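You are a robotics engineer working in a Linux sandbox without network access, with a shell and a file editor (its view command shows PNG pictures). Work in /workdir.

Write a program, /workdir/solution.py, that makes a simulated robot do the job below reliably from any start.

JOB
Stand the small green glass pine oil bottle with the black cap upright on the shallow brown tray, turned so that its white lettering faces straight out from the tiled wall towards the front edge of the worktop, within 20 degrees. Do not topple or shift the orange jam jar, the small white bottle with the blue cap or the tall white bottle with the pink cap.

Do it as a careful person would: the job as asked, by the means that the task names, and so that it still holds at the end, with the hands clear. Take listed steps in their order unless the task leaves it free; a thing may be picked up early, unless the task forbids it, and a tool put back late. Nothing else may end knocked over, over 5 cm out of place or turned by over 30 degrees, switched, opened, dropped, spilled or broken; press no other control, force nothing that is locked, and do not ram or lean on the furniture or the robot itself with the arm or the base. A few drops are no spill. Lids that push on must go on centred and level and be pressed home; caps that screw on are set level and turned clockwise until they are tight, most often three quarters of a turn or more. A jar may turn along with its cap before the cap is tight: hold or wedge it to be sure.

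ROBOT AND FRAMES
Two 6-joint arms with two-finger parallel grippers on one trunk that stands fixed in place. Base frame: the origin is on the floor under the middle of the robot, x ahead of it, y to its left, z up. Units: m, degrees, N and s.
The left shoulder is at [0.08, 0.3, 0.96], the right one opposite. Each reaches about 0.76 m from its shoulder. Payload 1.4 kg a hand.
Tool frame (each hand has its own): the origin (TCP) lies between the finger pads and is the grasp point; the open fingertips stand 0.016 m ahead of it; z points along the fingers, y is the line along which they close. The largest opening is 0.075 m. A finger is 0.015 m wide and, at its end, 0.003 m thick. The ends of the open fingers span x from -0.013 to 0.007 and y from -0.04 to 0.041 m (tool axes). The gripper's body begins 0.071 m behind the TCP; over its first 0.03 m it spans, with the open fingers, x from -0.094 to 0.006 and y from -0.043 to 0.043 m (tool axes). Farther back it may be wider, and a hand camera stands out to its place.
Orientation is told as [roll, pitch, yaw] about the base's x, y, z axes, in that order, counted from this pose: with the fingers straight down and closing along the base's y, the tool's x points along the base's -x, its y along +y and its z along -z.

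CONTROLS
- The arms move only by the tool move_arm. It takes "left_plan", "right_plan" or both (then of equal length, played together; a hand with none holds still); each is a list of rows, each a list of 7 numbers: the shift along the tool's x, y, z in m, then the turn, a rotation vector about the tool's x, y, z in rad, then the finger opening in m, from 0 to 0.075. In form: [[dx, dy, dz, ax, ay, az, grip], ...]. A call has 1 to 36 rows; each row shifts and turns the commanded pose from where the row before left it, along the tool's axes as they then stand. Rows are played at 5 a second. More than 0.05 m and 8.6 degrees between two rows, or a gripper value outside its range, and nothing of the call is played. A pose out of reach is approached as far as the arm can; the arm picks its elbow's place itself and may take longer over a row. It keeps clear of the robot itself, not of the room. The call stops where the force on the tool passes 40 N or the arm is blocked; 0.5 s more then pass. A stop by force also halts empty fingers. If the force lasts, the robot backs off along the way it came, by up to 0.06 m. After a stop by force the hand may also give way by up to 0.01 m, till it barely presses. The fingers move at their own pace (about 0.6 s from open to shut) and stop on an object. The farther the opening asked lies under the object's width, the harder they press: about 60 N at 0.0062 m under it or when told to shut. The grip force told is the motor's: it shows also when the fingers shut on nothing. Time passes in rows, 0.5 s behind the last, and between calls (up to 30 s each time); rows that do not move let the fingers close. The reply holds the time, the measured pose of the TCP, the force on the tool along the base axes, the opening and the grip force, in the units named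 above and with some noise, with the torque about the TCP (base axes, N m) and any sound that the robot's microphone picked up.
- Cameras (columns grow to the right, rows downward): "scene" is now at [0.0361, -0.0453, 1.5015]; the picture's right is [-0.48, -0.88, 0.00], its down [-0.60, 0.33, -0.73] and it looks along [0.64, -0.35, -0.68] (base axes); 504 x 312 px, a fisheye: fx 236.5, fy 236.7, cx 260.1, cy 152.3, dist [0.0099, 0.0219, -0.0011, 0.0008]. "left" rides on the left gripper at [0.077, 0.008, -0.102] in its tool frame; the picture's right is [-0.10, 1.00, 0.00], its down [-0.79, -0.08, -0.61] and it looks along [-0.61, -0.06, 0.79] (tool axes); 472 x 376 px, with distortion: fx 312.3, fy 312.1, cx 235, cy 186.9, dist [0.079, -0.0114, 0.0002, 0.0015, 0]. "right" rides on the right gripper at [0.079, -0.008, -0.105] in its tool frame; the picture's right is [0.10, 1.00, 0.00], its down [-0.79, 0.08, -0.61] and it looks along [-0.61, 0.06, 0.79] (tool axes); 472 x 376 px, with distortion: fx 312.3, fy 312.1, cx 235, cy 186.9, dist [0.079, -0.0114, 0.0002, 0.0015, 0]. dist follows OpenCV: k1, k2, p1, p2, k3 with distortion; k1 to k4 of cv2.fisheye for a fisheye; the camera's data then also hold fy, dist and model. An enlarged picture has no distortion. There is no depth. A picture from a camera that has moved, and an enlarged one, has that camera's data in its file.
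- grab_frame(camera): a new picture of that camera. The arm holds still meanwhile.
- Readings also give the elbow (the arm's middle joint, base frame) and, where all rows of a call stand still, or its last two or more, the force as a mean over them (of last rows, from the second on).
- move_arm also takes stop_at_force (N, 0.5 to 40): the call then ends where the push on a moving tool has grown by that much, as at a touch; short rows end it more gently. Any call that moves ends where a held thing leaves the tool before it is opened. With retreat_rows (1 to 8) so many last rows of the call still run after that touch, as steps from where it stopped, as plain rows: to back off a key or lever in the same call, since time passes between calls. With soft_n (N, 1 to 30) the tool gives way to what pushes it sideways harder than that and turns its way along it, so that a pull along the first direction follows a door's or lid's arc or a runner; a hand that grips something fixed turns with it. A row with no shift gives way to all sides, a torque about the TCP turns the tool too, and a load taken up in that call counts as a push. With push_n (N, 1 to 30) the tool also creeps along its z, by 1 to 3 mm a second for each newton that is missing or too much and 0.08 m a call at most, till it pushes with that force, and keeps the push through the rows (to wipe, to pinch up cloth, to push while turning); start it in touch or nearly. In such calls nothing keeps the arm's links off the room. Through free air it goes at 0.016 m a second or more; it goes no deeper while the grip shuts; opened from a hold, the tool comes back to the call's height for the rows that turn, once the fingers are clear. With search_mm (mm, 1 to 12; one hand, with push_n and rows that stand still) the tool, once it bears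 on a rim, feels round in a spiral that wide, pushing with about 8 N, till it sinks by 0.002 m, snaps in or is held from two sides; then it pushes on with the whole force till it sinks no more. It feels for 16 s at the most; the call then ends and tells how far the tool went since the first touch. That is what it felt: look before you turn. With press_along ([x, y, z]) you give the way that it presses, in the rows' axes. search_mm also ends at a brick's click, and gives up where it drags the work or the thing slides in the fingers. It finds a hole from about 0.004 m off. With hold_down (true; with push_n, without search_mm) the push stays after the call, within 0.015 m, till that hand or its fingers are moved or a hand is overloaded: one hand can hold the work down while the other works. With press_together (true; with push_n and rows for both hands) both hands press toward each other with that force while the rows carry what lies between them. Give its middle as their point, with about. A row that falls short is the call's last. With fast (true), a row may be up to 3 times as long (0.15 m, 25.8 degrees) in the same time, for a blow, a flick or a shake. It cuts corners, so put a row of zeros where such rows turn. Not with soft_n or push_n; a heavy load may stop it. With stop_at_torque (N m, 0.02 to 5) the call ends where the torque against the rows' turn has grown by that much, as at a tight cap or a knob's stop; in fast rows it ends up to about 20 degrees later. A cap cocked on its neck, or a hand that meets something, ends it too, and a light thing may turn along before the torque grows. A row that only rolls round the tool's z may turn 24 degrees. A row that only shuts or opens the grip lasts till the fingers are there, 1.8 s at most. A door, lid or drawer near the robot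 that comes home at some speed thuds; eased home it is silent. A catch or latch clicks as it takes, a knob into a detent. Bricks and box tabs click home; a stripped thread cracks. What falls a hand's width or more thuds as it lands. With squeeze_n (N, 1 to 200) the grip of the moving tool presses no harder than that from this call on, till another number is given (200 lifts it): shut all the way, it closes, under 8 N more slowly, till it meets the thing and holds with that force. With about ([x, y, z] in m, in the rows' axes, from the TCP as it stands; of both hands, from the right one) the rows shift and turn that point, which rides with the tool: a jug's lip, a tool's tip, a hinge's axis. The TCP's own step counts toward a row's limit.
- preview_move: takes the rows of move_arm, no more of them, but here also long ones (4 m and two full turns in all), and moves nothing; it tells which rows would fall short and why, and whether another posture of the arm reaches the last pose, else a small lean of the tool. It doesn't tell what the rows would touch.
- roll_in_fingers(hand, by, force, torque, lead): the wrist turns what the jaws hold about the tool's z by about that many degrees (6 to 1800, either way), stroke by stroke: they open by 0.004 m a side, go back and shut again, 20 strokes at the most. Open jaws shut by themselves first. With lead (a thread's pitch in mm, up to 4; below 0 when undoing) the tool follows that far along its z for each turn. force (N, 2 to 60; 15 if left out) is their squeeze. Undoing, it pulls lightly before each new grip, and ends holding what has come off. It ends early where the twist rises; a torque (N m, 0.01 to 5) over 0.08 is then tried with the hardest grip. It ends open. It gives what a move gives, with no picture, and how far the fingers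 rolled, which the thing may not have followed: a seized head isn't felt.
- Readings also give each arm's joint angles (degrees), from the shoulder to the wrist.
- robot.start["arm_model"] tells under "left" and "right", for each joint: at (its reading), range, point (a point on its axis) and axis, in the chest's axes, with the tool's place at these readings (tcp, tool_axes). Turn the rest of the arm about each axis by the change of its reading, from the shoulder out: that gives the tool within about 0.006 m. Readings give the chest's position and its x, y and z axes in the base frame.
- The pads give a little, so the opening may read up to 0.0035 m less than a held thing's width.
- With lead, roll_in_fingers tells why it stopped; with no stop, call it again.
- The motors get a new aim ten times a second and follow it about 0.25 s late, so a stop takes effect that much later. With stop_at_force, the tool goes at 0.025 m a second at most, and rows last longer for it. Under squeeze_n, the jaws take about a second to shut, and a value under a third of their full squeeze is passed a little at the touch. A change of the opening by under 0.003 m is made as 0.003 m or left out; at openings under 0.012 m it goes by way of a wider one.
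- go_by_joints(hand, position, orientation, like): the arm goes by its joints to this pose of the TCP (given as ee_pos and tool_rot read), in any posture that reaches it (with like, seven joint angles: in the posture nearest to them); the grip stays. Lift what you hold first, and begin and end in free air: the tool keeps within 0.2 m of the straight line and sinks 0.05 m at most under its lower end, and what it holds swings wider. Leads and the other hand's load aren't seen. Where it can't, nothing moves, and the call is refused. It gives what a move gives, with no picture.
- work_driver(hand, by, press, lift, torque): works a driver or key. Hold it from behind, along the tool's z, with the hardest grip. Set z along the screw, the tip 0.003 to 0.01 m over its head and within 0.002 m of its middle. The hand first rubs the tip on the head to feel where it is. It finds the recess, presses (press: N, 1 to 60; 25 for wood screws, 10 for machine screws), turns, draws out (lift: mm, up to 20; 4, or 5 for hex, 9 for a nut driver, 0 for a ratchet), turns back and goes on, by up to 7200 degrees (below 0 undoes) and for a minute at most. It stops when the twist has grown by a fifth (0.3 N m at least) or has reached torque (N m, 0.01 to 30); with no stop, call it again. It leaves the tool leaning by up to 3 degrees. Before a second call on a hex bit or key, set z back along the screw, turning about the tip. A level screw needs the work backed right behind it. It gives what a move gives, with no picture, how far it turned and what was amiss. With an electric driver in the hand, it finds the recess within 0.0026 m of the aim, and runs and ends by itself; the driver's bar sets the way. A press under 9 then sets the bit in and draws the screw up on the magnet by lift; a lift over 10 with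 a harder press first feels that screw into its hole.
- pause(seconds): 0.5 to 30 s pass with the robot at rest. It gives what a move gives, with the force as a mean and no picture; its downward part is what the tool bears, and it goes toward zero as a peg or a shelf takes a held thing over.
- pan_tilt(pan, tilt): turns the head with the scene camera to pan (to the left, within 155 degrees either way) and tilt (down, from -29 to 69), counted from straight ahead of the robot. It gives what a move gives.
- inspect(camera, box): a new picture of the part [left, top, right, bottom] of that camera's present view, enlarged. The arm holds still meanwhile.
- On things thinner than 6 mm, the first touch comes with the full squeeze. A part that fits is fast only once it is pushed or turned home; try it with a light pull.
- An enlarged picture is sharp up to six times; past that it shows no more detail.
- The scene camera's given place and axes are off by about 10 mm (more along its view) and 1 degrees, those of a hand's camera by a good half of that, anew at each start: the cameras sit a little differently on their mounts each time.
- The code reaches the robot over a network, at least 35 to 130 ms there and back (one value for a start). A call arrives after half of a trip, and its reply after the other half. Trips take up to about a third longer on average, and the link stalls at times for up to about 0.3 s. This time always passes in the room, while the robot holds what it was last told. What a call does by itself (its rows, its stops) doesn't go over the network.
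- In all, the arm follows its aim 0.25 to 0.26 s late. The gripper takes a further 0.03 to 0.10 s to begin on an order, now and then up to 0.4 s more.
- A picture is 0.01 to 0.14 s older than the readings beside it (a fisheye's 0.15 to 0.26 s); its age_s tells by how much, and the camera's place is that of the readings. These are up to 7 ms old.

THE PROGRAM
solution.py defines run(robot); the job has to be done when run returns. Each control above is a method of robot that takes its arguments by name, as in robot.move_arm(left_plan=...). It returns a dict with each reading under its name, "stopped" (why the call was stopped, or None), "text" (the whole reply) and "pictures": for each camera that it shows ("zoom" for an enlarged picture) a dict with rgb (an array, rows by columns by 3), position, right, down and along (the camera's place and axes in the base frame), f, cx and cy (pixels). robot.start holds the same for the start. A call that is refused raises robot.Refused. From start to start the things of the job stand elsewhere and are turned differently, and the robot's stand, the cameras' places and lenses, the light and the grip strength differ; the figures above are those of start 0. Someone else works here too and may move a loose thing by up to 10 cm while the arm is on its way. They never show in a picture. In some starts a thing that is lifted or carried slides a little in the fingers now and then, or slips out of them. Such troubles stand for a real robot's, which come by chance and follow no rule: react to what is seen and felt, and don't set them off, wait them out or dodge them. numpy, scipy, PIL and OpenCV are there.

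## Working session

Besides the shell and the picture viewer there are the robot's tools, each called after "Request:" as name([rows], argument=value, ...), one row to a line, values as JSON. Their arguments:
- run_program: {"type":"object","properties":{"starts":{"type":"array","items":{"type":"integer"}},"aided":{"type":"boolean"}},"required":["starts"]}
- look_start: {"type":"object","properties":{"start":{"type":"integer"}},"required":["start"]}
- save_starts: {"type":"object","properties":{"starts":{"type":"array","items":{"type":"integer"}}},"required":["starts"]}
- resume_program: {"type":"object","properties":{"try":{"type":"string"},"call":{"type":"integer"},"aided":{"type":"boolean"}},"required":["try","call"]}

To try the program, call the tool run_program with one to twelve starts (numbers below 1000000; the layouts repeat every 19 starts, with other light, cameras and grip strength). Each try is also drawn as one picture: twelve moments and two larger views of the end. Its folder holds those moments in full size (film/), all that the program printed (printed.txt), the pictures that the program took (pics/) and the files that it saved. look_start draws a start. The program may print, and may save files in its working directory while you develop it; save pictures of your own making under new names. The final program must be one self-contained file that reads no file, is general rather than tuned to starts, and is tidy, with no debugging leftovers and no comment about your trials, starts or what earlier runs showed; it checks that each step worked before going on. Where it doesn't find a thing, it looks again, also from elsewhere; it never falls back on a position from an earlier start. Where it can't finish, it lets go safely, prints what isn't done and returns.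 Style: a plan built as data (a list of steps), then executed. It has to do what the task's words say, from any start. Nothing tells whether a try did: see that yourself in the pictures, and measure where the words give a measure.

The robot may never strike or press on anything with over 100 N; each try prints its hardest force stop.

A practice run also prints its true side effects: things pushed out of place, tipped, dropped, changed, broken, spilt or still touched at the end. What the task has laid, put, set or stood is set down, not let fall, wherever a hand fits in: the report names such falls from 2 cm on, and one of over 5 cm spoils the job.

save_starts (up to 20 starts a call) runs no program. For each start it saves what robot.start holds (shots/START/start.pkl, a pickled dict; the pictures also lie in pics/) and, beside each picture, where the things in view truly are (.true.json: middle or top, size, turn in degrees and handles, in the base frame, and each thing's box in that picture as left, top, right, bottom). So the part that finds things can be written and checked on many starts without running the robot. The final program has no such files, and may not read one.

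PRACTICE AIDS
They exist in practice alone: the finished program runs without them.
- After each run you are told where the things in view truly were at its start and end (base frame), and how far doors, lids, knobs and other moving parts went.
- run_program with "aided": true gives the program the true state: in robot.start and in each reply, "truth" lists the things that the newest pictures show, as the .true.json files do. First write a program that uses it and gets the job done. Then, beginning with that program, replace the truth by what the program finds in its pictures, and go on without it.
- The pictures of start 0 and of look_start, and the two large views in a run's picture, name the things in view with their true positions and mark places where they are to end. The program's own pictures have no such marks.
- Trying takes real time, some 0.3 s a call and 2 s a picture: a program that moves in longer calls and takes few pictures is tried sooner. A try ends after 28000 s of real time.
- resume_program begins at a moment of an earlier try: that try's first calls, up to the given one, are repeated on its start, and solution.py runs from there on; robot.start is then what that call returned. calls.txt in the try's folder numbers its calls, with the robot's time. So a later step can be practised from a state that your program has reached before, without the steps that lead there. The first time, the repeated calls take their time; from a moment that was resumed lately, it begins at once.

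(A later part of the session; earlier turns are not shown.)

Request:
run_program(starts=[0], aided=true)

```text
start 0: the program ran to its end; ended at 2 s after 7 calls; force stops 0; side effects: none; picture: runs/003_start0/film.png
truly, at the start (base frame, m): pine oil bottle middle [0.68, 0.15, 0.959], turned -40.0 degrees; finds tray middle [0.52, -0.04, 0.921], turned -90.0 degrees; ink remover bottle middle [0.54, -0.1, 0.968], turned -90.0 degrees; preserve jar middle [0.69, -0.08, 0.966], turned 12.0 degrees; silk wash bottle middle [0.551, -0.32, 1.005], turned 79.0 degrees; scouring sponge middle [0.628, 0.249, 0.987]; sponge middle [0.625, 0.24, 0.928]; dish cloth middle [0.641, 0.249, 0.953], its own corners [[0.64, 0.297, 0.946], [0.634, 0.291, 0.947], [0.569, 0.276, 0.941], [0.585, 0.281, 0.95]], 38% lying open; room light switch middle [0.245, -0.79, 1.174], turned to 10.0 degrees (shut -10.0, open 10.0); lid middle [0.68, 0.15, 0.997], turned -40.0 degrees; second filling valve middle [0.408, -0.672, 1.368], turned to -0.0 degrees (shut 0.0, open 90.0)
truly, at the end (base frame, m): pine oil bottle middle [0.68, 0.15, 0.959], turned -40.0 degrees; finds tray middle [0.52, -0.04, 0.921], turned -90.0 degrees; ink remover bottle middle [0.54, -0.1, 0.968], turned -90.0 degrees; preserve jar middle [0.69, -0.08, 0.966], turned 12.0 degrees; silk wash bottle middle [0.551, -0.32, 1.005], turned 79.0 degrees; scouring sponge middle [0.628, 0.249, 0.987]; sponge middle [0.625, 0.24, 0.928]; dish cloth middle [0.641, 0.249, 0.953], its own corners [[0.64, 0.297, 0.946], [0.634, 0.291, 0.947], [0.569, 0.276, 0.941], [0.585, 0.281, 0.95]], 38% lying open; lid middle [0.68, 0.15, 0.997], turned -40.0 degrees
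truly, parts that move: room light switch turns from -10 (shut) to 10 (open) degrees: 10 at the start, 10 to 10 on the way, 10 at the end; second filling valve turns from 0 (shut) to 90 (open) degrees: -0 at the start, -0 to -0 on the way, -0 at the end
mes; it has an f, cx and cy of its own
{'position': array([0.0485, 0.0084, 1.5034]), 'right': array([ 0.0876, -0.9962,  0.    ]), 'down': array([-0.6659, -0.0585, -0.7437]), 'along': array([ 0.7409,  0.0651, -0.6685]), 'f': 925.4, 'cx': 130.5, 'cy': 95.9, 'age_s': 0.21, 'rgb': (504, 504, 3)}
1.56 times; it has an f, cx and cy of its own
{'position': array([0.0485, 0.0084, 1.5034]), 'right': array([ 0.0876, -0.9962,  0.    ]), 'down': array([-0.6659, -0.0585, -0.7437]), 'along': array([ 0.7409,  0.0651, -0.6685]), 'f': 369.0, 'cx': 247.4, 'cy': 227.8, 'age_s': 0.214, 'rgb': (504, 504, 3)}
{'stopped': None, 'text': 'left hand would fall short: row 1 (row 1: joint 4 at its end (1 is at the shoulder); short by 0.294 m and 0.0 degrees; no clear posture reaches the last pose from here)', 'left hand would fall short': 'row 1 (row 1: joint 4 at its end (1 is at the shoulder); short by 0.294 m and 0.0 degrees; no clear posture reaches the last pose from here)', 'truth': [{'name': 'pine oil bottle', 'centre': [0.68, 0.15, 0.959], 'size': [0.037, 0.037, 0.09], 'yaw': -40.0, 'tilt': 0, 'foot_top_z': [0.914, 1.004]}, {'name': 'finds tray', 'centre': [0.52, -0.04, 0.921], 'size': [0.17, 0.1, 0.014], 'yaw': -90.0, 'tilt': 0, 'foot_top_z': [0.914, 0.928]}, {'name': 'ink remover bottle', 'centre': [0.54, -0.1, 0.968], 'size': [0.04, 0.028, 0.1], 'yaw': -90.0, 'tilt': 0, 'foot_top_z': [0.918, 1.018]}, {'name': 'preserve jar', 'centre': [0.69, -0.08, 0.966], 'size': [0.072, 0.072, 0.105], 'yaw': 12.0, 'tilt': 0, 'foot_top_z': [0.914, 1.019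]}, {'name': 'silk wash bottle', 'centre': [0.551, -0.32, 1.005], 'size': [0.066, 0.046, 0.19], 'yaw': 79.0, 'tilt': 0, 'foot_top_z': [0.91, 1.1]}, {'name': 'scouring sponge', 'centre': [0.628, 0.249, 0.987], 'corners': [[0.663, 0.271, 0.983], [0.614, 0.289, 0.993], [0.592, 0.227, 0.992], [0.641, 0.21, 0.982]], 'top_z': 1.008}, {'name': 'sponge', 'centre': [0.625, 0.24, 0.928], 'corners': [[0.666, 0.192, 0.929], [0.651, 0.298, 0.929], [0.584, 0.288, 0.927], [0.599, 0.182, 0.927]], 'top_z': 0.941}, {'name': 'dish cloth', 'centre': [0.641, 0.249, 0.953], 'corners': [[0.684, 0.202, 0.947], [0.679, 0.3, 0.94], [0.569, 0.276, 0.941], [0.609, 0.188, 0.951]], 'top_z': 0.981, 'own_corners': [[0.64, 0.297, 0.946], [0.634, 0.291, 0.947], [0.569, 0.276, 0.941], [0.585, 0.281, 0.95]], 'lies_open': 0.38}, {'name': 'lid', 'centre': [0.68, 0.15, 0.997], 'size': [0.022, 0.022, 0.02], 'yaw': -40.0, 'tilt': 0, 'foot_top_z': [0.987, 1.007]}], 'pictures': {}}
```

```bash
cd /workdir; ls -R runs/003_start0; cat runs/003_start0/printed.txt | cut -c1-400 | head -60; cat runs/003_start0/calls.txt; python3 -c "
import pickle,numpy as np,cv2
z=pickle.load(open('runs/003_start0/z.pkl','rb'))
cv2.imwrite('my/z.png',np.vstack([np.hstack([z[1]['rgb'],z[2]['rgb']]),np.hstack([z[3]['rgb'],z[4]['rgb']])])[:,:,::-1])
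"
```

```text
runs/003_start0:
calls.txt
film
film.png
pics
printed.txt
solution.py
z.pkl

runs/003_start0/film:
00_0s.png
01_0s.png
02_0s.png
03_2s.png
04_2s.png
05_2s.png
06_2s.png
07_2s.png
08_2s.png
09_2s.png
10_2s.png
11_2s.png

runs/003_start0/pics:
000_left.json
000_left.png
000_right.json
000_right.png
000_scene.json
000_scene.png
002_scene.json
002_scene.png
003_zoom.json
003_zoom.png
004_zoom.json
004_zoom.png
005_zoom.json
005_zoom.png
006_zoom.json
006_zoom.png
clock: 1.4
left_ee_pos: [0.3059, 0.3004, 1.0335]
left_tool_rot: [0.5, -0.3, -0.5]
left_force: [0.4, 0.2, 0.6]
left_torque: [0.0, 0.01, 0.0]
left_width: 0.075
left_gripper_force: 0.0
left_joint angles: [0.3, 4.7, 0.0, 87.4, 87.6, 90.5, -0.3]
left_elbow: [0.1021, 0.3001, 1.2231]
right_ee_pos: [0.2368, -0.4634, 1.0344]
right_tool_rot: [-0.6, 0.0, -0.3]
right_force: [0.7, 0.1, 0.3]
right_torque: [0.0, 0.0, -0.03]
right_width: 0.075
right_gripper_force: 0.0
right_joint angles: [-36.3, 1.4, 0.0, 90.8, 87.5, 90.4, -35.9]
right_elbow: [0.0811, -0.3161, 1.224]
chest position: [0.0, -0.0, 0.96]
chest axes: [[1.0, 0.0, 0.0], [0.0, 1.0, 0.0], [0.0, 0.0, 1.0]]
head pan, tilt: [5.0, 42.0]
dict_keys([])
taken
6.29 times; it has an f, cx and cy of its own
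{'position': array([0.0485, 0.0084, 1.5034]), 'right': array([ 0.0876, -0.9962,  0.    ]), 'down': array([-0.6659, -0.0585, -0.7437]), 'along': array([ 0.7409,  0.0651, -0.6685]), 'f': 1488.2, 'cx': 409.0, 'cy': 299.2, 'age_s': 0.214, 'rgb': (504, 504, 3)}
7.95 times; it has an f, cx and cy of its own
{'position': array([0.0485, 0.0084, 1.5034]), 'right': array([ 0.0876, -0.9962,  0.    ]), 'down': array([-0.6659, -0.0585, -0.7437]), 'along': array([ 0.7409,  0.0651, -0.6685]), 'f': 1880.1, 'cx': 446.4, 'cy': 310.7, 'age_s': 0.207, 'rgb': (504, 504, 3)}
3.91 times; it has an f, cx and cy of its own
{'position': array([0.0485, 0.0084, 1.5034]), 'right': array([ 0.0876, -0.9962,  0.    ]), 'down': array([-0.6659, -0.0585, -0.7437]), 'along': array([ 0.7409,  0.0651, -0.6685]), 'f': 925.4, 'cx': 130.5, 'cy': 95.9, 'age_s': 0.21, 'rgb': (504, 504, 3)}
1.56 times; it has an f, cx and cy of its own
{'position': array([0.0485, 0.0084, 1.5034]), 'right': array([ 0.0876, -0.9962,  0.    ]), 'down': array([-0.6659, -0.0585, -0.7437]), 'along': array([ 0.7409,  0.0651, -0.6685]), 'f': 369.0, 'cx': 247.4, 'cy': 227.8, 'age_s': 0.214, 'rgb': (504, 504, 3)}
{'stopped': None, 'text': 'left hand would fall short: row 1 (row 1: joint 4 at its end (1 is at the shoulder); short by 0.294 m and 0.0 degrees; no clear posture reaches the last pose from here)', 'left hand would fall short': 'row 1 (row 1: joint 4 at its end (1 is at the shoulder); short by 0.294 m and 0.0 degrees; no clear posture reaches the last pose from here)', 'truth': [{'name': 'pine oil
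1 1.4 s pan_tilt
2 1.5 s grab_frame
3 1.6 s inspect
4 1.6 s inspect
5 1.7 s inspect
6 1.8 s inspect
7 1.8 s preview_move
```

View /workdir/my/z.png

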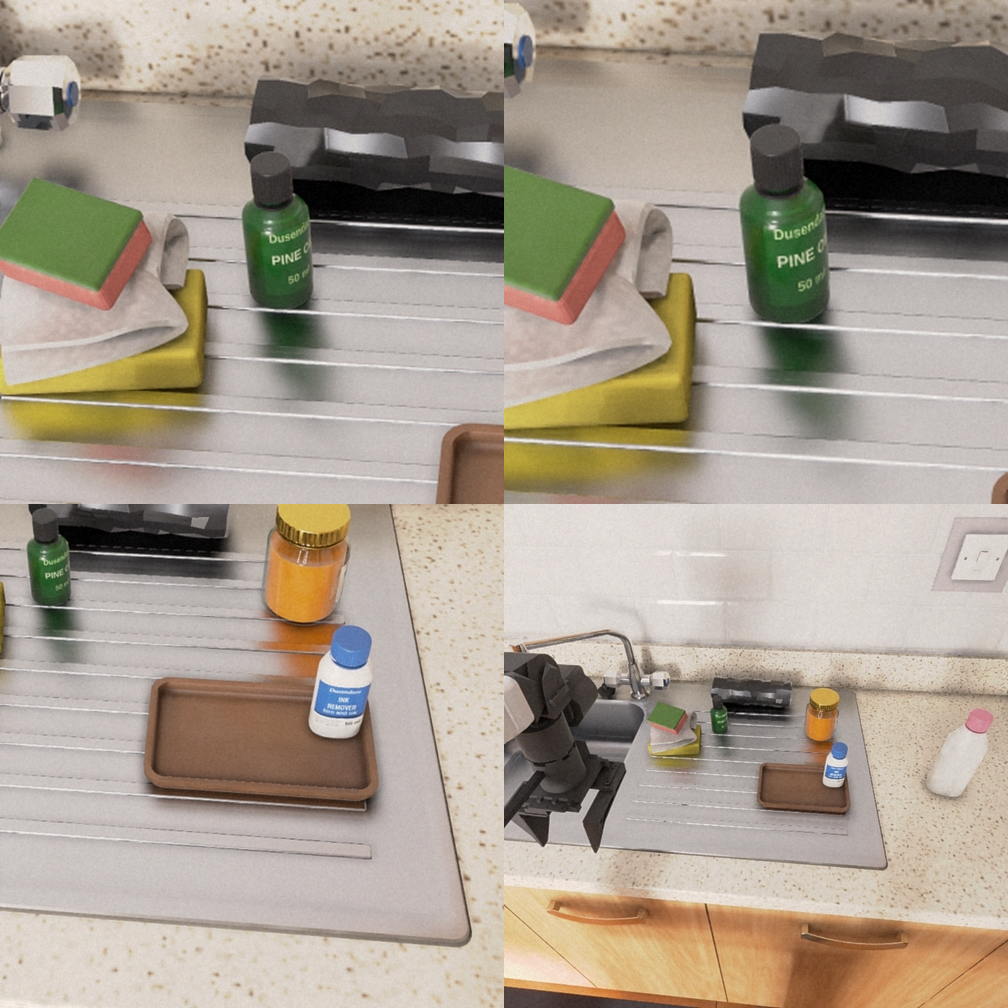

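View /workdir/runs/003_start0/film.png

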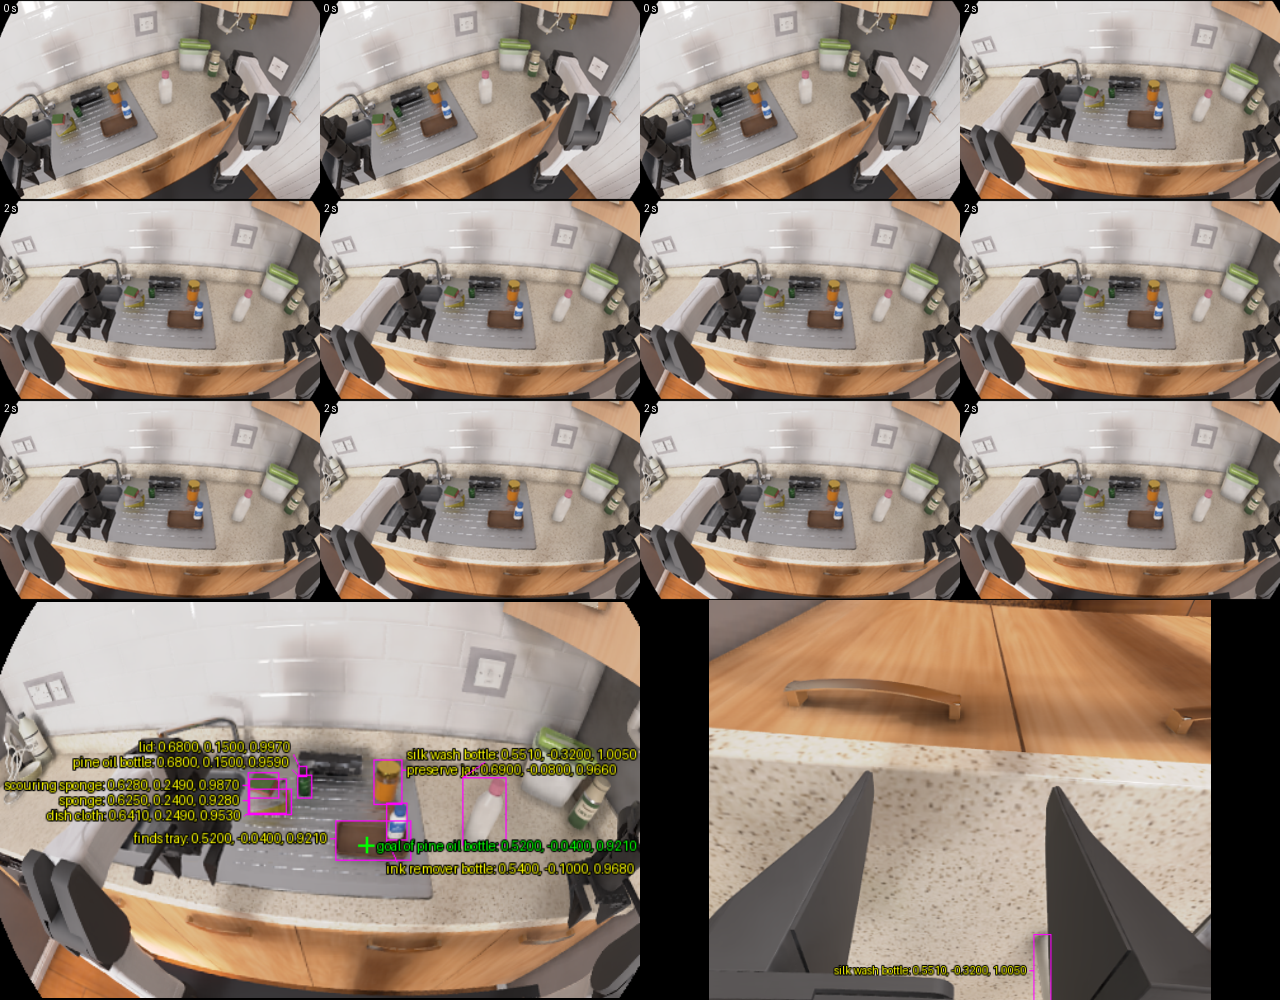

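```bash
cd /workdir; cat > kin.py <<'E'
import numpy as np, pickle
from scipy.spatial.transform import Rotation as Rot
from scipy.optimize import least_squares
class Arm:
    def __init__(s,start,hand):
        m=start['arm_model'][hand]; s.m=m
        s.idx=[i for i in range(7) if np.linalg.norm(m['axis'][i])>.5]
        s.at=np.radians(m['at'])[s.idx]; s.lim=np.radians(m['range'])[s.idx]
        s.pt=np.array(m['point'])[s.idx]+start['chest position']; s.ax=np.array(m['axis'])[s.idx]
        s.ax/=np.linalg.norm(s.ax,axis=1)[:,None]
        s.tcp=np.array(m['tcp'])+start['chest position']; s.R=Rot.from_matrix(np.array(m['tool_axes']).T).as_matrix()
    def fk(s,q):
        R=np.eye(3);t=np.zeros(3);P=[];A=[]
        for p,a,d in zip(s.pt,s.ax,q-s.at):
            P.append(R@p+t);A.append(R@a)
            Q=Rot.from_rotvec(a*d).as_matrix(); t=t+R@(p-Q@p); R=R@Q
        return R@s.tcp+t,R@s.R,np.array(P),np.array(A)
    def ik(s,p,R,q=None):
        q=np.radians([0,50,60,0,90,0]) if q is None else q.copy()
        for i in range(60):
            pp,RR,P,A=s.fk(q)
            e=np.r_[p-pp,0.2*Rot.from_matrix(R@RR.T).as_rotvec()]
            if np.linalg.norm(e)<1e-4: break
            J=np.vstack([np.cross(A,pp-P).T,0.2*A.T])
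            dq=J.T@np.linalg.solve(J@J.T+1e-4*np.eye(6),e)
            dq*=min(1,0.4/np.abs(dq).max())
            q=np.clip(q+dq,s.lim[:,0],s.lim[:,1])
        return q,np.linalg.norm(e)
R0=np.diag([-1.,1,-1])
def tool(head,tilt,roll=0):
    return Rot.from_euler('z',head,degrees=True).as_matrix()@Rot.from_euler('y',-tilt,degrees=True).as_matrix()@R0@Rot.from_euler('z',roll,degrees=True).as_matrix()
if __name__=='__main__':
    st=pickle.load(open('shots/0/start.pkl','rb'))
    a=Arm(st,'left')
    print(np.round(a.fk(a.at)[0],4), tool(0,50))
    for p in [(0.68,0.15,0.965),(0.52,-0.01,0.97),(0.68,0.05,0.965),(0.74,0.08,0.965),(0.58,0.15,0.965),(0.45,0.15,0.965)]:
        print(p)
        for tilt in (20,30,40,45,50,55,60,70,80):
            ok=[]
            for h in range(-120,100,5):
                q,e=a.ik(np.array(p),tool(h,tilt))
                if e<1e-3: ok.append(h)
            if ok:
                q,e=a.ik(np.array(p),tool(np.mean(ok),tilt))
                print('  ',tilt,min(ok),max(ok),np.degrees(q).round())
E
python3 kin.py
```

```text
[0.3061 0.3004 1.0336] [[-0.64278761  0.          0.76604444]
 [ 0.          1.          0.        ]
 [-0.76604444  0.         -0.64278761]]
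(0.68, 0.15, 0.965)
   50 -40 10 [13. 54. 42. 35. 89. -1.]
   55 -50 20 [13. 47. 56. 21. 89. -1.]
   60 -55 30 [14. 43. 67. 10. 91.  1.]
   70 -65 40 [ 14.  39.  82. -11.  91.   0.]
   80 -75 45 [ 13.  39.  92. -31.  88.  -0.]
(0.52, -0.01, 0.97)
   30 -55 -15 [34. 55. 28. 67. 89. -1.]
   40 -85 15 [34. 38. 63. 39. 89. -1.]
   45 -90 20 [34. 33. 73. 29. 89. -1.]
   50 -95 25 [34. 29. 82. 19. 89. -1.]
   55 -95 30 [34. 26. 90.  9. 92.  1.]
   60 -100 30 [34. 24. 97. -1. 89. -1.]
   70 -100 35 [ 34.  22. 108. -20.  92.   1.]
   80 -105 35 [ 34.  23. 117. -40.  89.  -0.]
(0.68, 0.05, 0.965)
   55 -40 -5 [22. 60. 33. 32. 89. -0.]
   60 -50 10 [22. 53. 50. 17. 92.  1.]
   70 -65 20 [22. 46. 70. -6. 89. -0.]
   80 -75 30 [ 22.  45.  81. -26.  89.  -0.]
(0.74, 0.08, 0.965)
   70 -40 5 [18. 61. 42.  7. 90.  0.]
   80 -55 20 [ 18.  56.  60. -17.  91.   0.]
(0.58, 0.15, 0.965)
   30 -55 20 [16. 47. 44. 59. 89. -1.]
   40 -75 40 [16. 34. 70. 36. 89. -1.]
   45 -75 45 [16. 30. 79. 26. 91.  1.]
   50 -80 50 [16. 26. 87. 16. 91.  1.]
   55 -80 50 [16. 24. 95.  7. 91.  1.]
   60 -85 50 [ 16.  21. 101.  -3.  88.  -1.]
   70 -85 55 [ 16.  20. 113. -22.  91.   1.]
   80 -85 55 [ 17.  21. 121. -42.  91.   0.]
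(0.45, 0.15, 0.965)
   20 -115 75 [21. 23. 80. 57. 90.  1.]
   30 -110 70 [21. 14. 94. 41. 91.  1.]
   40 -105 65 [ 21.   6. 108.  26.  91.   1.]
   45 -105 65 [ 21.   3. 114.  18.  91.   1.]
   50 -105 60 [ 21.  -0. 120.  10.  89.  -1.]
   55 -100 60 [ 21.  -2. 126.   2.  91.   1.]
   60 -100 60 [ 21.  -4. 131.  -7.  91.   1.]
   70 -95 55 [ 22.  -6. 142. -26.  91.   1.]
   80 -90 50 [ 22.  -3. 150. -47.  92.   0.]
```

```bash
cd /workdir; cat > solution.py <<'E'
import pickle, numpy as np
from scipy.spatial.transform import Rotation as Rot
R0=np.diag([-1.,1,-1])
def tool(head,tilt,roll=0):
    return Rot.from_euler('z',head,degrees=True).as_matrix()@Rot.from_euler('y',-tilt,degrees=True).as_matrix()@R0@Rot.from_euler('z',roll,degrees=True).as_matrix()
def proj(p,P):
    d=np.array(P)-p['position']; x,y,z=d@p['right'],d@p['down'],d@p['along']
    r=np.hypot(x,y); th=np.arctan2(r,z); k=p['dist']; td=th*(1+k[0]*th**2+k[1]*th**4+k[2]*th**6+k[3]*th**8)
    return p['cx']+p['f']*td*x/r, p['cy']+p['fy']*td*y/r
def pose(r): return np.array(r['left_ee_pos']),Rot.from_euler('xyz',r['left_tool_rot'],degrees=True).as_matrix()@R0
def run(robot):
    S=dict(c=pose(robot.start),g=0.075)
    log=[]
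    def truth(r,n='pine oil bottle'):
        for t in r.get('truth',[]):
            if t['name']==n: return t
    def go(p,R,g=None,step=0.025,**k):
        p=np.array(p); p0,Ra=S['c']; g=S['g'] if g is None else g
        w=Rot.from_matrix(Ra.T@R).as_rotvec()
        n=int(max(1,np.ceil(np.linalg.norm(p-p0)/step),np.ceil(np.linalg.norm(w)/0.1)))
        rows=[]
        for i in range(n):
            Ri=Ra@Rot.from_rotvec(w*i/n).as_matrix()
            rows.append([*(Ri.T@(p-p0)/n),*(w/n),g])
        r=robot.move_arm(left_plan=[[float(x) for x in a] for a in rows],**k)
        S['c']=(p,R);S['g']=g
        m,M=pose(r); t=truth(r)
        print('go',p,'err',((m-p)*1000).round(1),np.degrees(Rot.from_matrix(M@R.T).as_rotvec()).round(1),'F',r['left_force'],'w',r['left_width'],r['left_gripper_force'],r['stopped'],list(r['pictures']),t and (t['centre'],t['yaw'],t['tilt']), r['clock'])
        return r
    robot.pan_tilt(pan=10,tilt=45)
    sc=robot.grab_frame(camera='scene')['pictures']['scene']
    def shot():
        u,v=proj(sc,S['c'][0]+[-0.05,0,0.02]);h=50
        a=robot.inspect(camera='scene',box=[int(u-h),int(v-h),int(u+h),int(v+h)])
        b=robot.grab_frame(camera='left')
        log.append((a,b))
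    r=go((0.40,0.22,1.10),tool(0,35)); print(r['text']); shot()
    go((0.50,0.15,1.08),tool(10,55)); shot()
    R=tool(10,55); h=np.array([np.cos(np.radians(10)),np.sin(np.radians(10)),0]); B=np.array([0.68,0.15,0.975])
    go(B-0.07*h+[0,0,0.04],R); shot()
    go(B-0.04*h+[0,0,0.01],R); shot()
    go(B,R,step=0.01); shot()
    go(B,R); 
    go(B,R,0.0); shot()
    go(B+[0,0,0.04],R,step=0.01); shot()
    go((0.58,0.06,1.015),tool(-15,55)); 
    go((0.52,-0.005,1.015),tool(-40,55)); shot()
    for z in (0.995,0.985,0.98,0.975,0.97,0.965):
        go((0.52,-0.005,z),tool(-40,55),step=0.005)
    shot()
    go((0.52,-0.005,0.965),tool(-40,55),0.06)
    go((0.47,0.037,1.01),tool(-40,55)); shot()
    go((0.40,0.15,1.08),tool(-20,45)); shot()
    pickle.dump(log,open('log.pkl','wb'))
E
```

```text
(no output)
```

Request:
run_program(starts=[0], aided=true)

```text
start 0: the program ran to its end; ended at 29 s after 43 calls; force stops 0; side effects: none; picture: runs/004_start0/film.png
truly, at the start (base frame, m): pine oil bottle middle [0.68, 0.15, 0.959], turned -40.0 degrees; finds tray middle [0.52, -0.04, 0.921], turned -90.0 degrees; ink remover bottle middle [0.54, -0.1, 0.968], turned -90.0 degrees; preserve jar middle [0.69, -0.08, 0.966], turned 12.0 degrees; silk wash bottle middle [0.551, -0.32, 1.005], turned 79.0 degrees; scouring sponge middle [0.628, 0.249, 0.987]; sponge middle [0.625, 0.24, 0.928]; dish cloth middle [0.641, 0.249, 0.953], its own corners [[0.64, 0.297, 0.946], [0.634, 0.291, 0.947], [0.569, 0.276, 0.941], [0.585, 0.281, 0.95]], 38% lying open; room light switch middle [0.245, -0.79, 1.174], turned to 10.0 degrees (shut -10.0, open 10.0); lid middle [0.68, 0.15, 0.997], turned -40.0 degrees; second filling valve middle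 [0.408, -0.672, 1.368], turned to -0.0 degrees (shut 0.0, open 90.0)
truly, at the end (base frame, m): pine oil bottle middle [0.532, -0.004, 0.963], turned -88.0 degrees; finds tray middle [0.519, -0.044, 0.921], turned -90.0 degrees; ink remover bottle middle [0.539, -0.104, 0.968], turned -90.0 degrees; preserve jar middle [0.69, -0.08, 0.966], turned 12.0 degrees; silk wash bottle middle [0.551, -0.32, 1.005], turned 79.0 degrees; lid middle [0.532, -0.004, 1.001], turned -88.0 degrees; scouring sponge middle [0.628, 0.249, 0.987]; sponge middle [0.625, 0.24, 0.928]; dish cloth middle [0.641, 0.249, 0.953], its own corners [[0.64, 0.297, 0.946], [0.634, 0.291, 0.947], [0.569, 0.276, 0.941], [0.585, 0.281, 0.95]], 38% lying open; bin bag roll middle [0.795, 0.085, 0.943], turned -93.0 degrees; tap spout middle [0.731, 0.436, 1.105], turned to -37.0 degrees (shut -37.0, open 20.0)
truly, parts that move: room light switch turns from -10 (shut) to 10 (open) degrees: 10 at the start, 10 to 10 on the way, 10 at the end; second filling valve turns from 0 (shut) to 90 (open) degrees: -0 at the start, -0 to -0 on the way, -0 at the end; tap spout turns from -37 (shut) to 20 (open) degrees: -37 at the start, -37 to -37 on the way, -37 at the end; cold tap turns from 0 (shut) to 90 (open) degrees: 0 at the start, 0 to 0 on the way, 0 at the end; hot tap turns from 0 (shut) to 90 (open) degrees: -0 at the start, -0 to -0 on the way, -0 at the end
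 F [-5.5, 4.9, -5.1] w 0.075 0.0 None [] ([0.68, 0.15, 0.959], -40.0, 0) 5.2
go [0.61106346 0.13784463 1.015     ] err [-3.6  0.9  0.7] [0.1 0.1 0.3] F [-8.0, 3.3, -2.8] w 0.075 0.0 None [] ([0.68, 0.15, 0.959], -40.0, 0) 7.1
go [0.64060769 0.14305407 0.985     ] err [-3.5  1.1  1.2] [0.1 0.2 0.3] F [-12.1, 3.8, -3.7] w 0.075 0.1 None [] ([0.68, 0.15, 0.959], -40.0, 0) 8.2
go [0.68  0.15  0.975] err [-0.8  0.6  5. ] [-0.2 -0.6  0.4] F [-14.5, 3.8, -4.8] w 0.075 0.1 None [] ([0.68, 0.15, 0.959], -40.0, 0) 9.9
go [0.68  0.15  0.975] err [-0.8  0.7  5.7] [-0.2 -0.8  0.3] F [-8.5, 2.0, -2.8] w 0.075 0.1 None [] ([0.68, 0.15, 0.959], -40.0, 0) 10.8
go [0.68  0.15  0.975] err [0.7 0.1 6.7] [-0.1 -0.9  0.2] F [0.2, -0.1, 1.5] w 0.0357 56.5 None [] ([0.681, 0.15, 0.959], -40.0, 0) 12.3
go [0.68  0.15  1.015] err [-0.5  0.8 -1.9] [0.2 0.  0.1] F [-9.7, 2.5, -3.8] w 0.0357 56.6 None [] ([0.671, 0.153, 0.967], -40.0, 4) 13.8
go [0.58  0.06  1.015] err [  1.6   3.4 -14.2] [1.2 2.  0.4] F [6.5, -3.2, 1.2] w 0.0357 56.7 None [] ([0.59, 0.063, 0.995], -64.0, 1) 15.7
go [ 0.52  -0.005  1.015] err [ -0.7   3.5 -18.6] [1.3 2.2 0.5] F [2.3, -1.6, -1.9] w 0.0357 56.8 None [] ([0.521, 0.004, 0.971], -89.0, 5) 17.4
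go [ 0.52  -0.005  0.995] err [ 2.   1.8 -5.9] [0.4 0.7 0.5] F [7.1, -4.7, 2.9] w 0.0357 56.5 None [] ([0.524, 0.002, 0.963], -89.0, 3) 19.0
go [ 0.52  -0.005  0.985] err [4.3 0.2 3.2] [-0.3 -0.5  0.5] F [3.3, -2.5, 1.9] w 0.0357 56.6 None [] ([0.527, 0.0, 0.963], -89.0, 1) 20.1
go [ 0.52  -0.005  0.98 ] err [ 5.2 -0.5  7.8] [-0.6 -1.   0.5] F [1.4, -0.7, 2.4] w 0.0357 56.6 None [] ([0.528, -0.001, 0.963], -89.0, 1) 21.1
go [ 0.52  -0.005  0.975] err [ 6.3 -1.5 12.6] [-1.1 -1.7  0.4] F [4.1, -2.3, 4.3] w 0.0357 56.2 None [] ([0.529, -0.002, 0.963], -89.0, 1) 22.1
go [ 0.52  -0.005  0.97 ] err [ 8.  -2.3 17.5] [-1.5 -2.4  0.5] F [4.2, -3.0, 4.1] w 0.0357 56.7 None [] ([0.531, -0.003, 0.963], -89.0, 1) 23.0
go [ 0.52  -0.005  0.965] err [ 8.9 -3.8 22.3] [-1.8 -2.9  0.5] F [4.8, -3.0, 4.7] w 0.0354 56.3 None [] ([0.532, -0.004, 0.963], -88.0, 1) 24.0
go [ 0.52  -0.005  0.965] err [ 9.5 -3.  23.2] [-1.9 -3.1  0.6] F [1.4, -0.6, 0.5] w 0.0596 0.0 None [] ([0.532, -0.004, 0.963], -88.0, 0) 25.5
go [0.47  0.037 1.01 ] err [ 1.7 -1.2 -3.5] [-2.  -3.2  0.9] F [2.9, -2.8, -0.9] w 0.0596 0.0 None [] ([0.532, -0.004, 0.963], -88.0, 0) 26.9
go [0.4  0.15 1.08] err [ -8.1   0.4 -17.4] [-1.5 -2.3 -0.1] F [1.0, -1.6, 0.2] w 0.0596 0.1 None [] ([0.532, -0.004, 0.963], -88.0, 0) 28.9
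```

```bash
cd /workdir; cat runs/004_start0/printed.txt | cut -c1-260 | head -26; python3 -c "
import pickle,numpy as np,cv2
L=pickle.load(open('runs/004_start0/log.pkl','rb'))
t=[np.vstack([cv2.resize(a['pictures']['zoom']['rgb'],(330,330),interpolation=cv2.INTER_AREA),cv2.resize(b['pictures']['left']['rgb'][::-1,::-1],(330,263),interpolation=cv2.INTER_AREA)]) for a,b in L]
print(len(t))
t+= [t[0]*0]*(12-len(t))
cv2.imwrite('my/z.png',np.vstack([np.hstack(t[:5]),np.hstack(t[5:10])])[:,:,::-1])
"
```

```text
go [0.4  0.22 1.1 ] err [-2.9  0.2 -4.4] [ 0.2  1.3 -0.2] F [4.9, -0.4, 2.4] w 0.075 0.1 None [] ([0.68, 0.15, 0.959], -40.0, 0) 3.5
clock: 3.5
left_ee_pos: [0.3971, 0.2202, 1.0956]
left_tool_rot: [0.2, -33.7, -0.3]
left_force: [4.9, -0.4, 2.4]
left_torque: [-0.12, 0.11, -0.03]
left_width: 0.075
left_gripper_force: 0.1
left_joint angles: [15.9, -0.1, 0.0, 81.2, 66.1, 98.7, 13.1]
left_elbow: [0.0791, 0.2949, 1.2239]
right_ee_pos: [0.2368, -0.4634, 1.0344]
right_tool_rot: [-0.6, 0.0, -0.4]
right_force: [1.1, -0.2, -0.2]
right_torque: [0.02, 0.0, 0.0]
right_width: 0.075
right_gripper_force: 0.1
right_joint angles: [-36.3, 1.4, 0.0, 90.8, 87.5, 90.4, -35.9]
right_elbow: [0.0811, -0.3161, 1.224]
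left joints allow a turn about the tool's z of: [140.0, -110.0]
chest position: [0.0, -0.0, 0.96]
chest axes: [[1.0, 0.0, 0.0], [0.0, 1.0, 0.0], [0.0, 0.0, 1.0]]
head pan, tilt: [9.9, 45.0]
go [0.5  0.15 1.08] err [-3.1  2.5  0.5] [ 0.   0.3 -0.2] F [-5.5, 4.9, -5.1] w 0.075 0.0 None [] ([0.68, 0.15, 0.959], -40.0, 0) 5.2
go [0.61106346 0.13784463 1.015     ] err [-3.6  0.9  0.7] [0.1 0.1 0.3] F [-8.0, 3.3, -2.8] w 0.075 0.0 None [] ([0.68, 0.15, 0.959], -40.0, 0) 7.1
go [0.64060769 0.14305407 0.985     ] err [-3.5  1.1  1.2] [0.1 0.2 0.3] F [-12.1, 3.8, -3.7] w 0.075 0.1 None [] ([0.68, 0.15, 0.959], -40.0, 0) 8.2
go [0.68  0.15  0.975] err [-0.8  0.6  5. ] [-0.2 -0.6  0.4] F [-14.5, 3.8, -4.8] w 0.075 0.1 None [] ([0.68, 0.15, 0.959], -40.0, 0) 9.9
11
```

View /workdir/my/z.png

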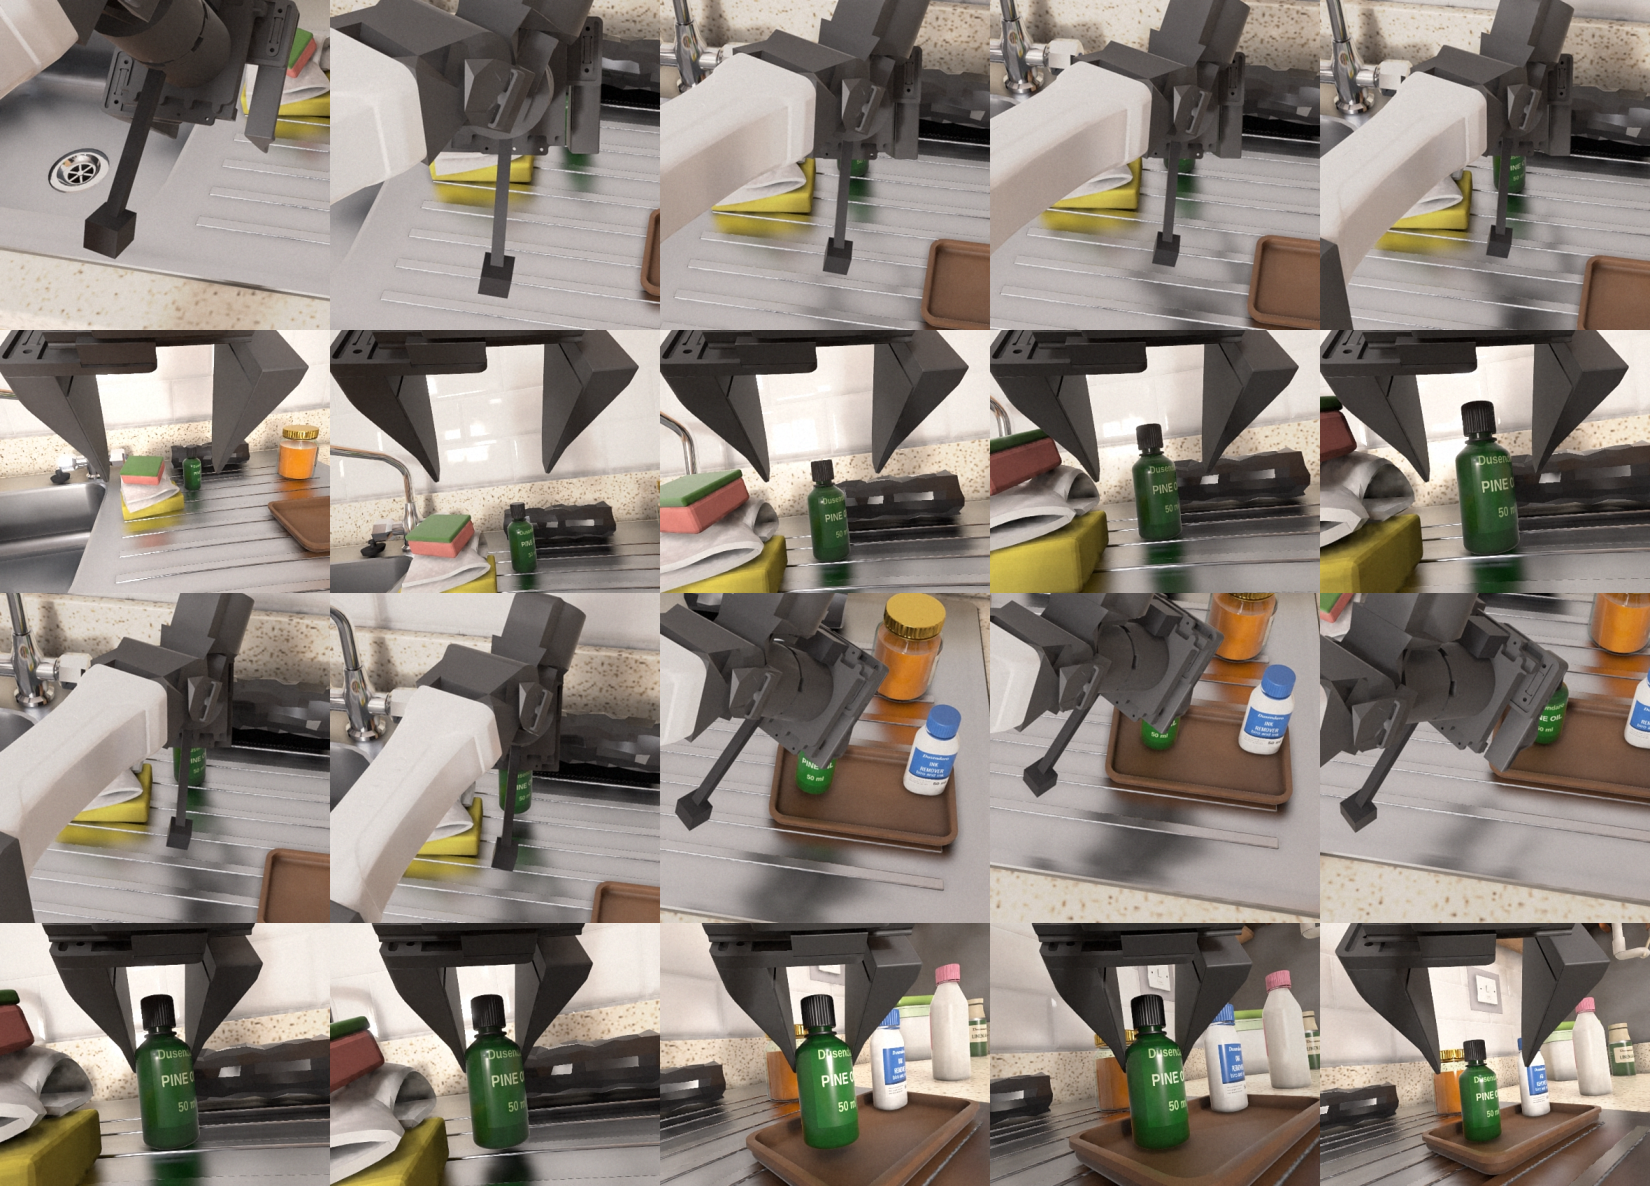

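```bash
cd /workdir; cat > base.py <<'E'
import pickle, numpy as np
from scipy.spatial.transform import Rotation as Rot
R0=np.diag([-1.,1,-1])
def tool(head,tilt,roll=0):
    return Rot.from_euler('z',head,degrees=True).as_matrix()@Rot.from_euler('y',-tilt,degrees=True).as_matrix()@R0@Rot.from_euler('z',roll,degrees=True).as_matrix()
def proj(p,P):
    d=np.array(P)-p['position']; x,y,z=d@p['right'],d@p['down'],d@p['along']
    r=np.hypot(x,y); th=np.arctan2(r,z); k=p['dist']; td=th*(1+k[0]*th**2+k[1]*th**4+k[2]*th**6+k[3]*th**8)
    return p['cx']+p['f']*td*x/r, p['cy']+p['fy']*td*y/r
def pose(r): return np.array(r['left_ee_pos']),Rot.from_euler('xyz',r['left_tool_rot'],degrees=True).as_matrix()@R0
def truth(r,n='pine oil bottle'):
    for t in r.get('truth',[]):
        if t['name']==n: return t
class X:
    def __init__(s,robot):
        s.robot=robot; s.c=pose(robot.start); s.g=0.075; s.log=[]
    def note(s,tag,r):
        p,R=s.c; m,M=pose(r); t=truth(r)
        s.log.append((tag,p,R,r))
        print(tag,p.round(3),'err',((m-p)*1000).round(1),np.degrees(Rot.from_matrix(M@R.T).as_rotvec()).round(1),'F',r['left_force'],'w',r['left_width'],r['left_gripper_force'],r['stopped'] or '',t and (t['centre'],t['yaw'],t['tilt'],((t['centre']-m)*1000).round().tolist()), r['clock'])
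        return r
    def pause(s,t=1): return s.note('pa',s.robot.pause(seconds=t))
    def go(s,p,R,g=None,step=0.025,**k):
        p=np.array(p); p0,Ra=s.c; g=s.g if g is None else g
        w=Rot.from_matrix(Ra.T@R).as_rotvec()
        n=int(max(1,np.ceil(np.linalg.norm(p-p0)/step),np.ceil(np.linalg.norm(w)/0.1)))
        rows=[]
        for i in range(n):
            Ri=Ra@Rot.from_rotvec(w*i/n).as_matrix()
            rows.append([*(Ri.T@(p-p0)/n),*(w/n),g])
        r=s.robot.move_arm(left_plan=[[float(x) for x in a] for a in rows],**k)
        s.c=(p,R);s.g=g
        return s.note('go',r)
E
cat base.py > solution.py; cat >> solution.py <<'E'
def run(robot):
    x=X(robot); go=x.go
    robot.pan_tilt(pan=10,tilt=45)
    robot.grab_frame(camera='scene')
    go((0.40,0.22,1.10),tool(0,35))
    r=go((0.50,0.15,1.08),tool(10,55))
    R=tool(10,55); h=np.array([np.cos(np.radians(10)),np.sin(np.radians(10)),0]); B=np.array(truth(r)['centre'])+[0,0,0.014]
    r=go(B-0.07*h+[0,0,0.04],R); B=np.array(truth(r)['centre'])+[0,0,0.014]
    r=go(B-0.04*h+[0,0,0.01],R); B=np.array(truth(r)['centre'])+[0,0,0.014]
    go(B,R,step=0.01); x.pause()
    go(B,R,0.0); x.pause()
    for dz in (0.01,0.02,0.03,0.04,0.05,0.06,0.07,0.08):
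        go(B+[0,0,dz],R,step=0.01); x.pause()
    x.pause(5)
    for dz in (0.07,0.06,0.05,0.04,0.03):
        go(B+[0,0,dz],R,step=0.01); x.pause()
    go(B+[0,0,0.07],R)
    for k in range(1,9):
        go(B+[-0.02*k,-0.015*k,0.07],tool(10-6*k,55)); x.pause()
    for dz in (0.06,0.05,0.04,0.03,0.02):
        go(B+[-0.16,-0.15,dz],tool(-40,55),step=0.01); x.pause()
    pickle.dump(x.log,open('log.pkl','wb'))
E
```

```text
(no output)
```

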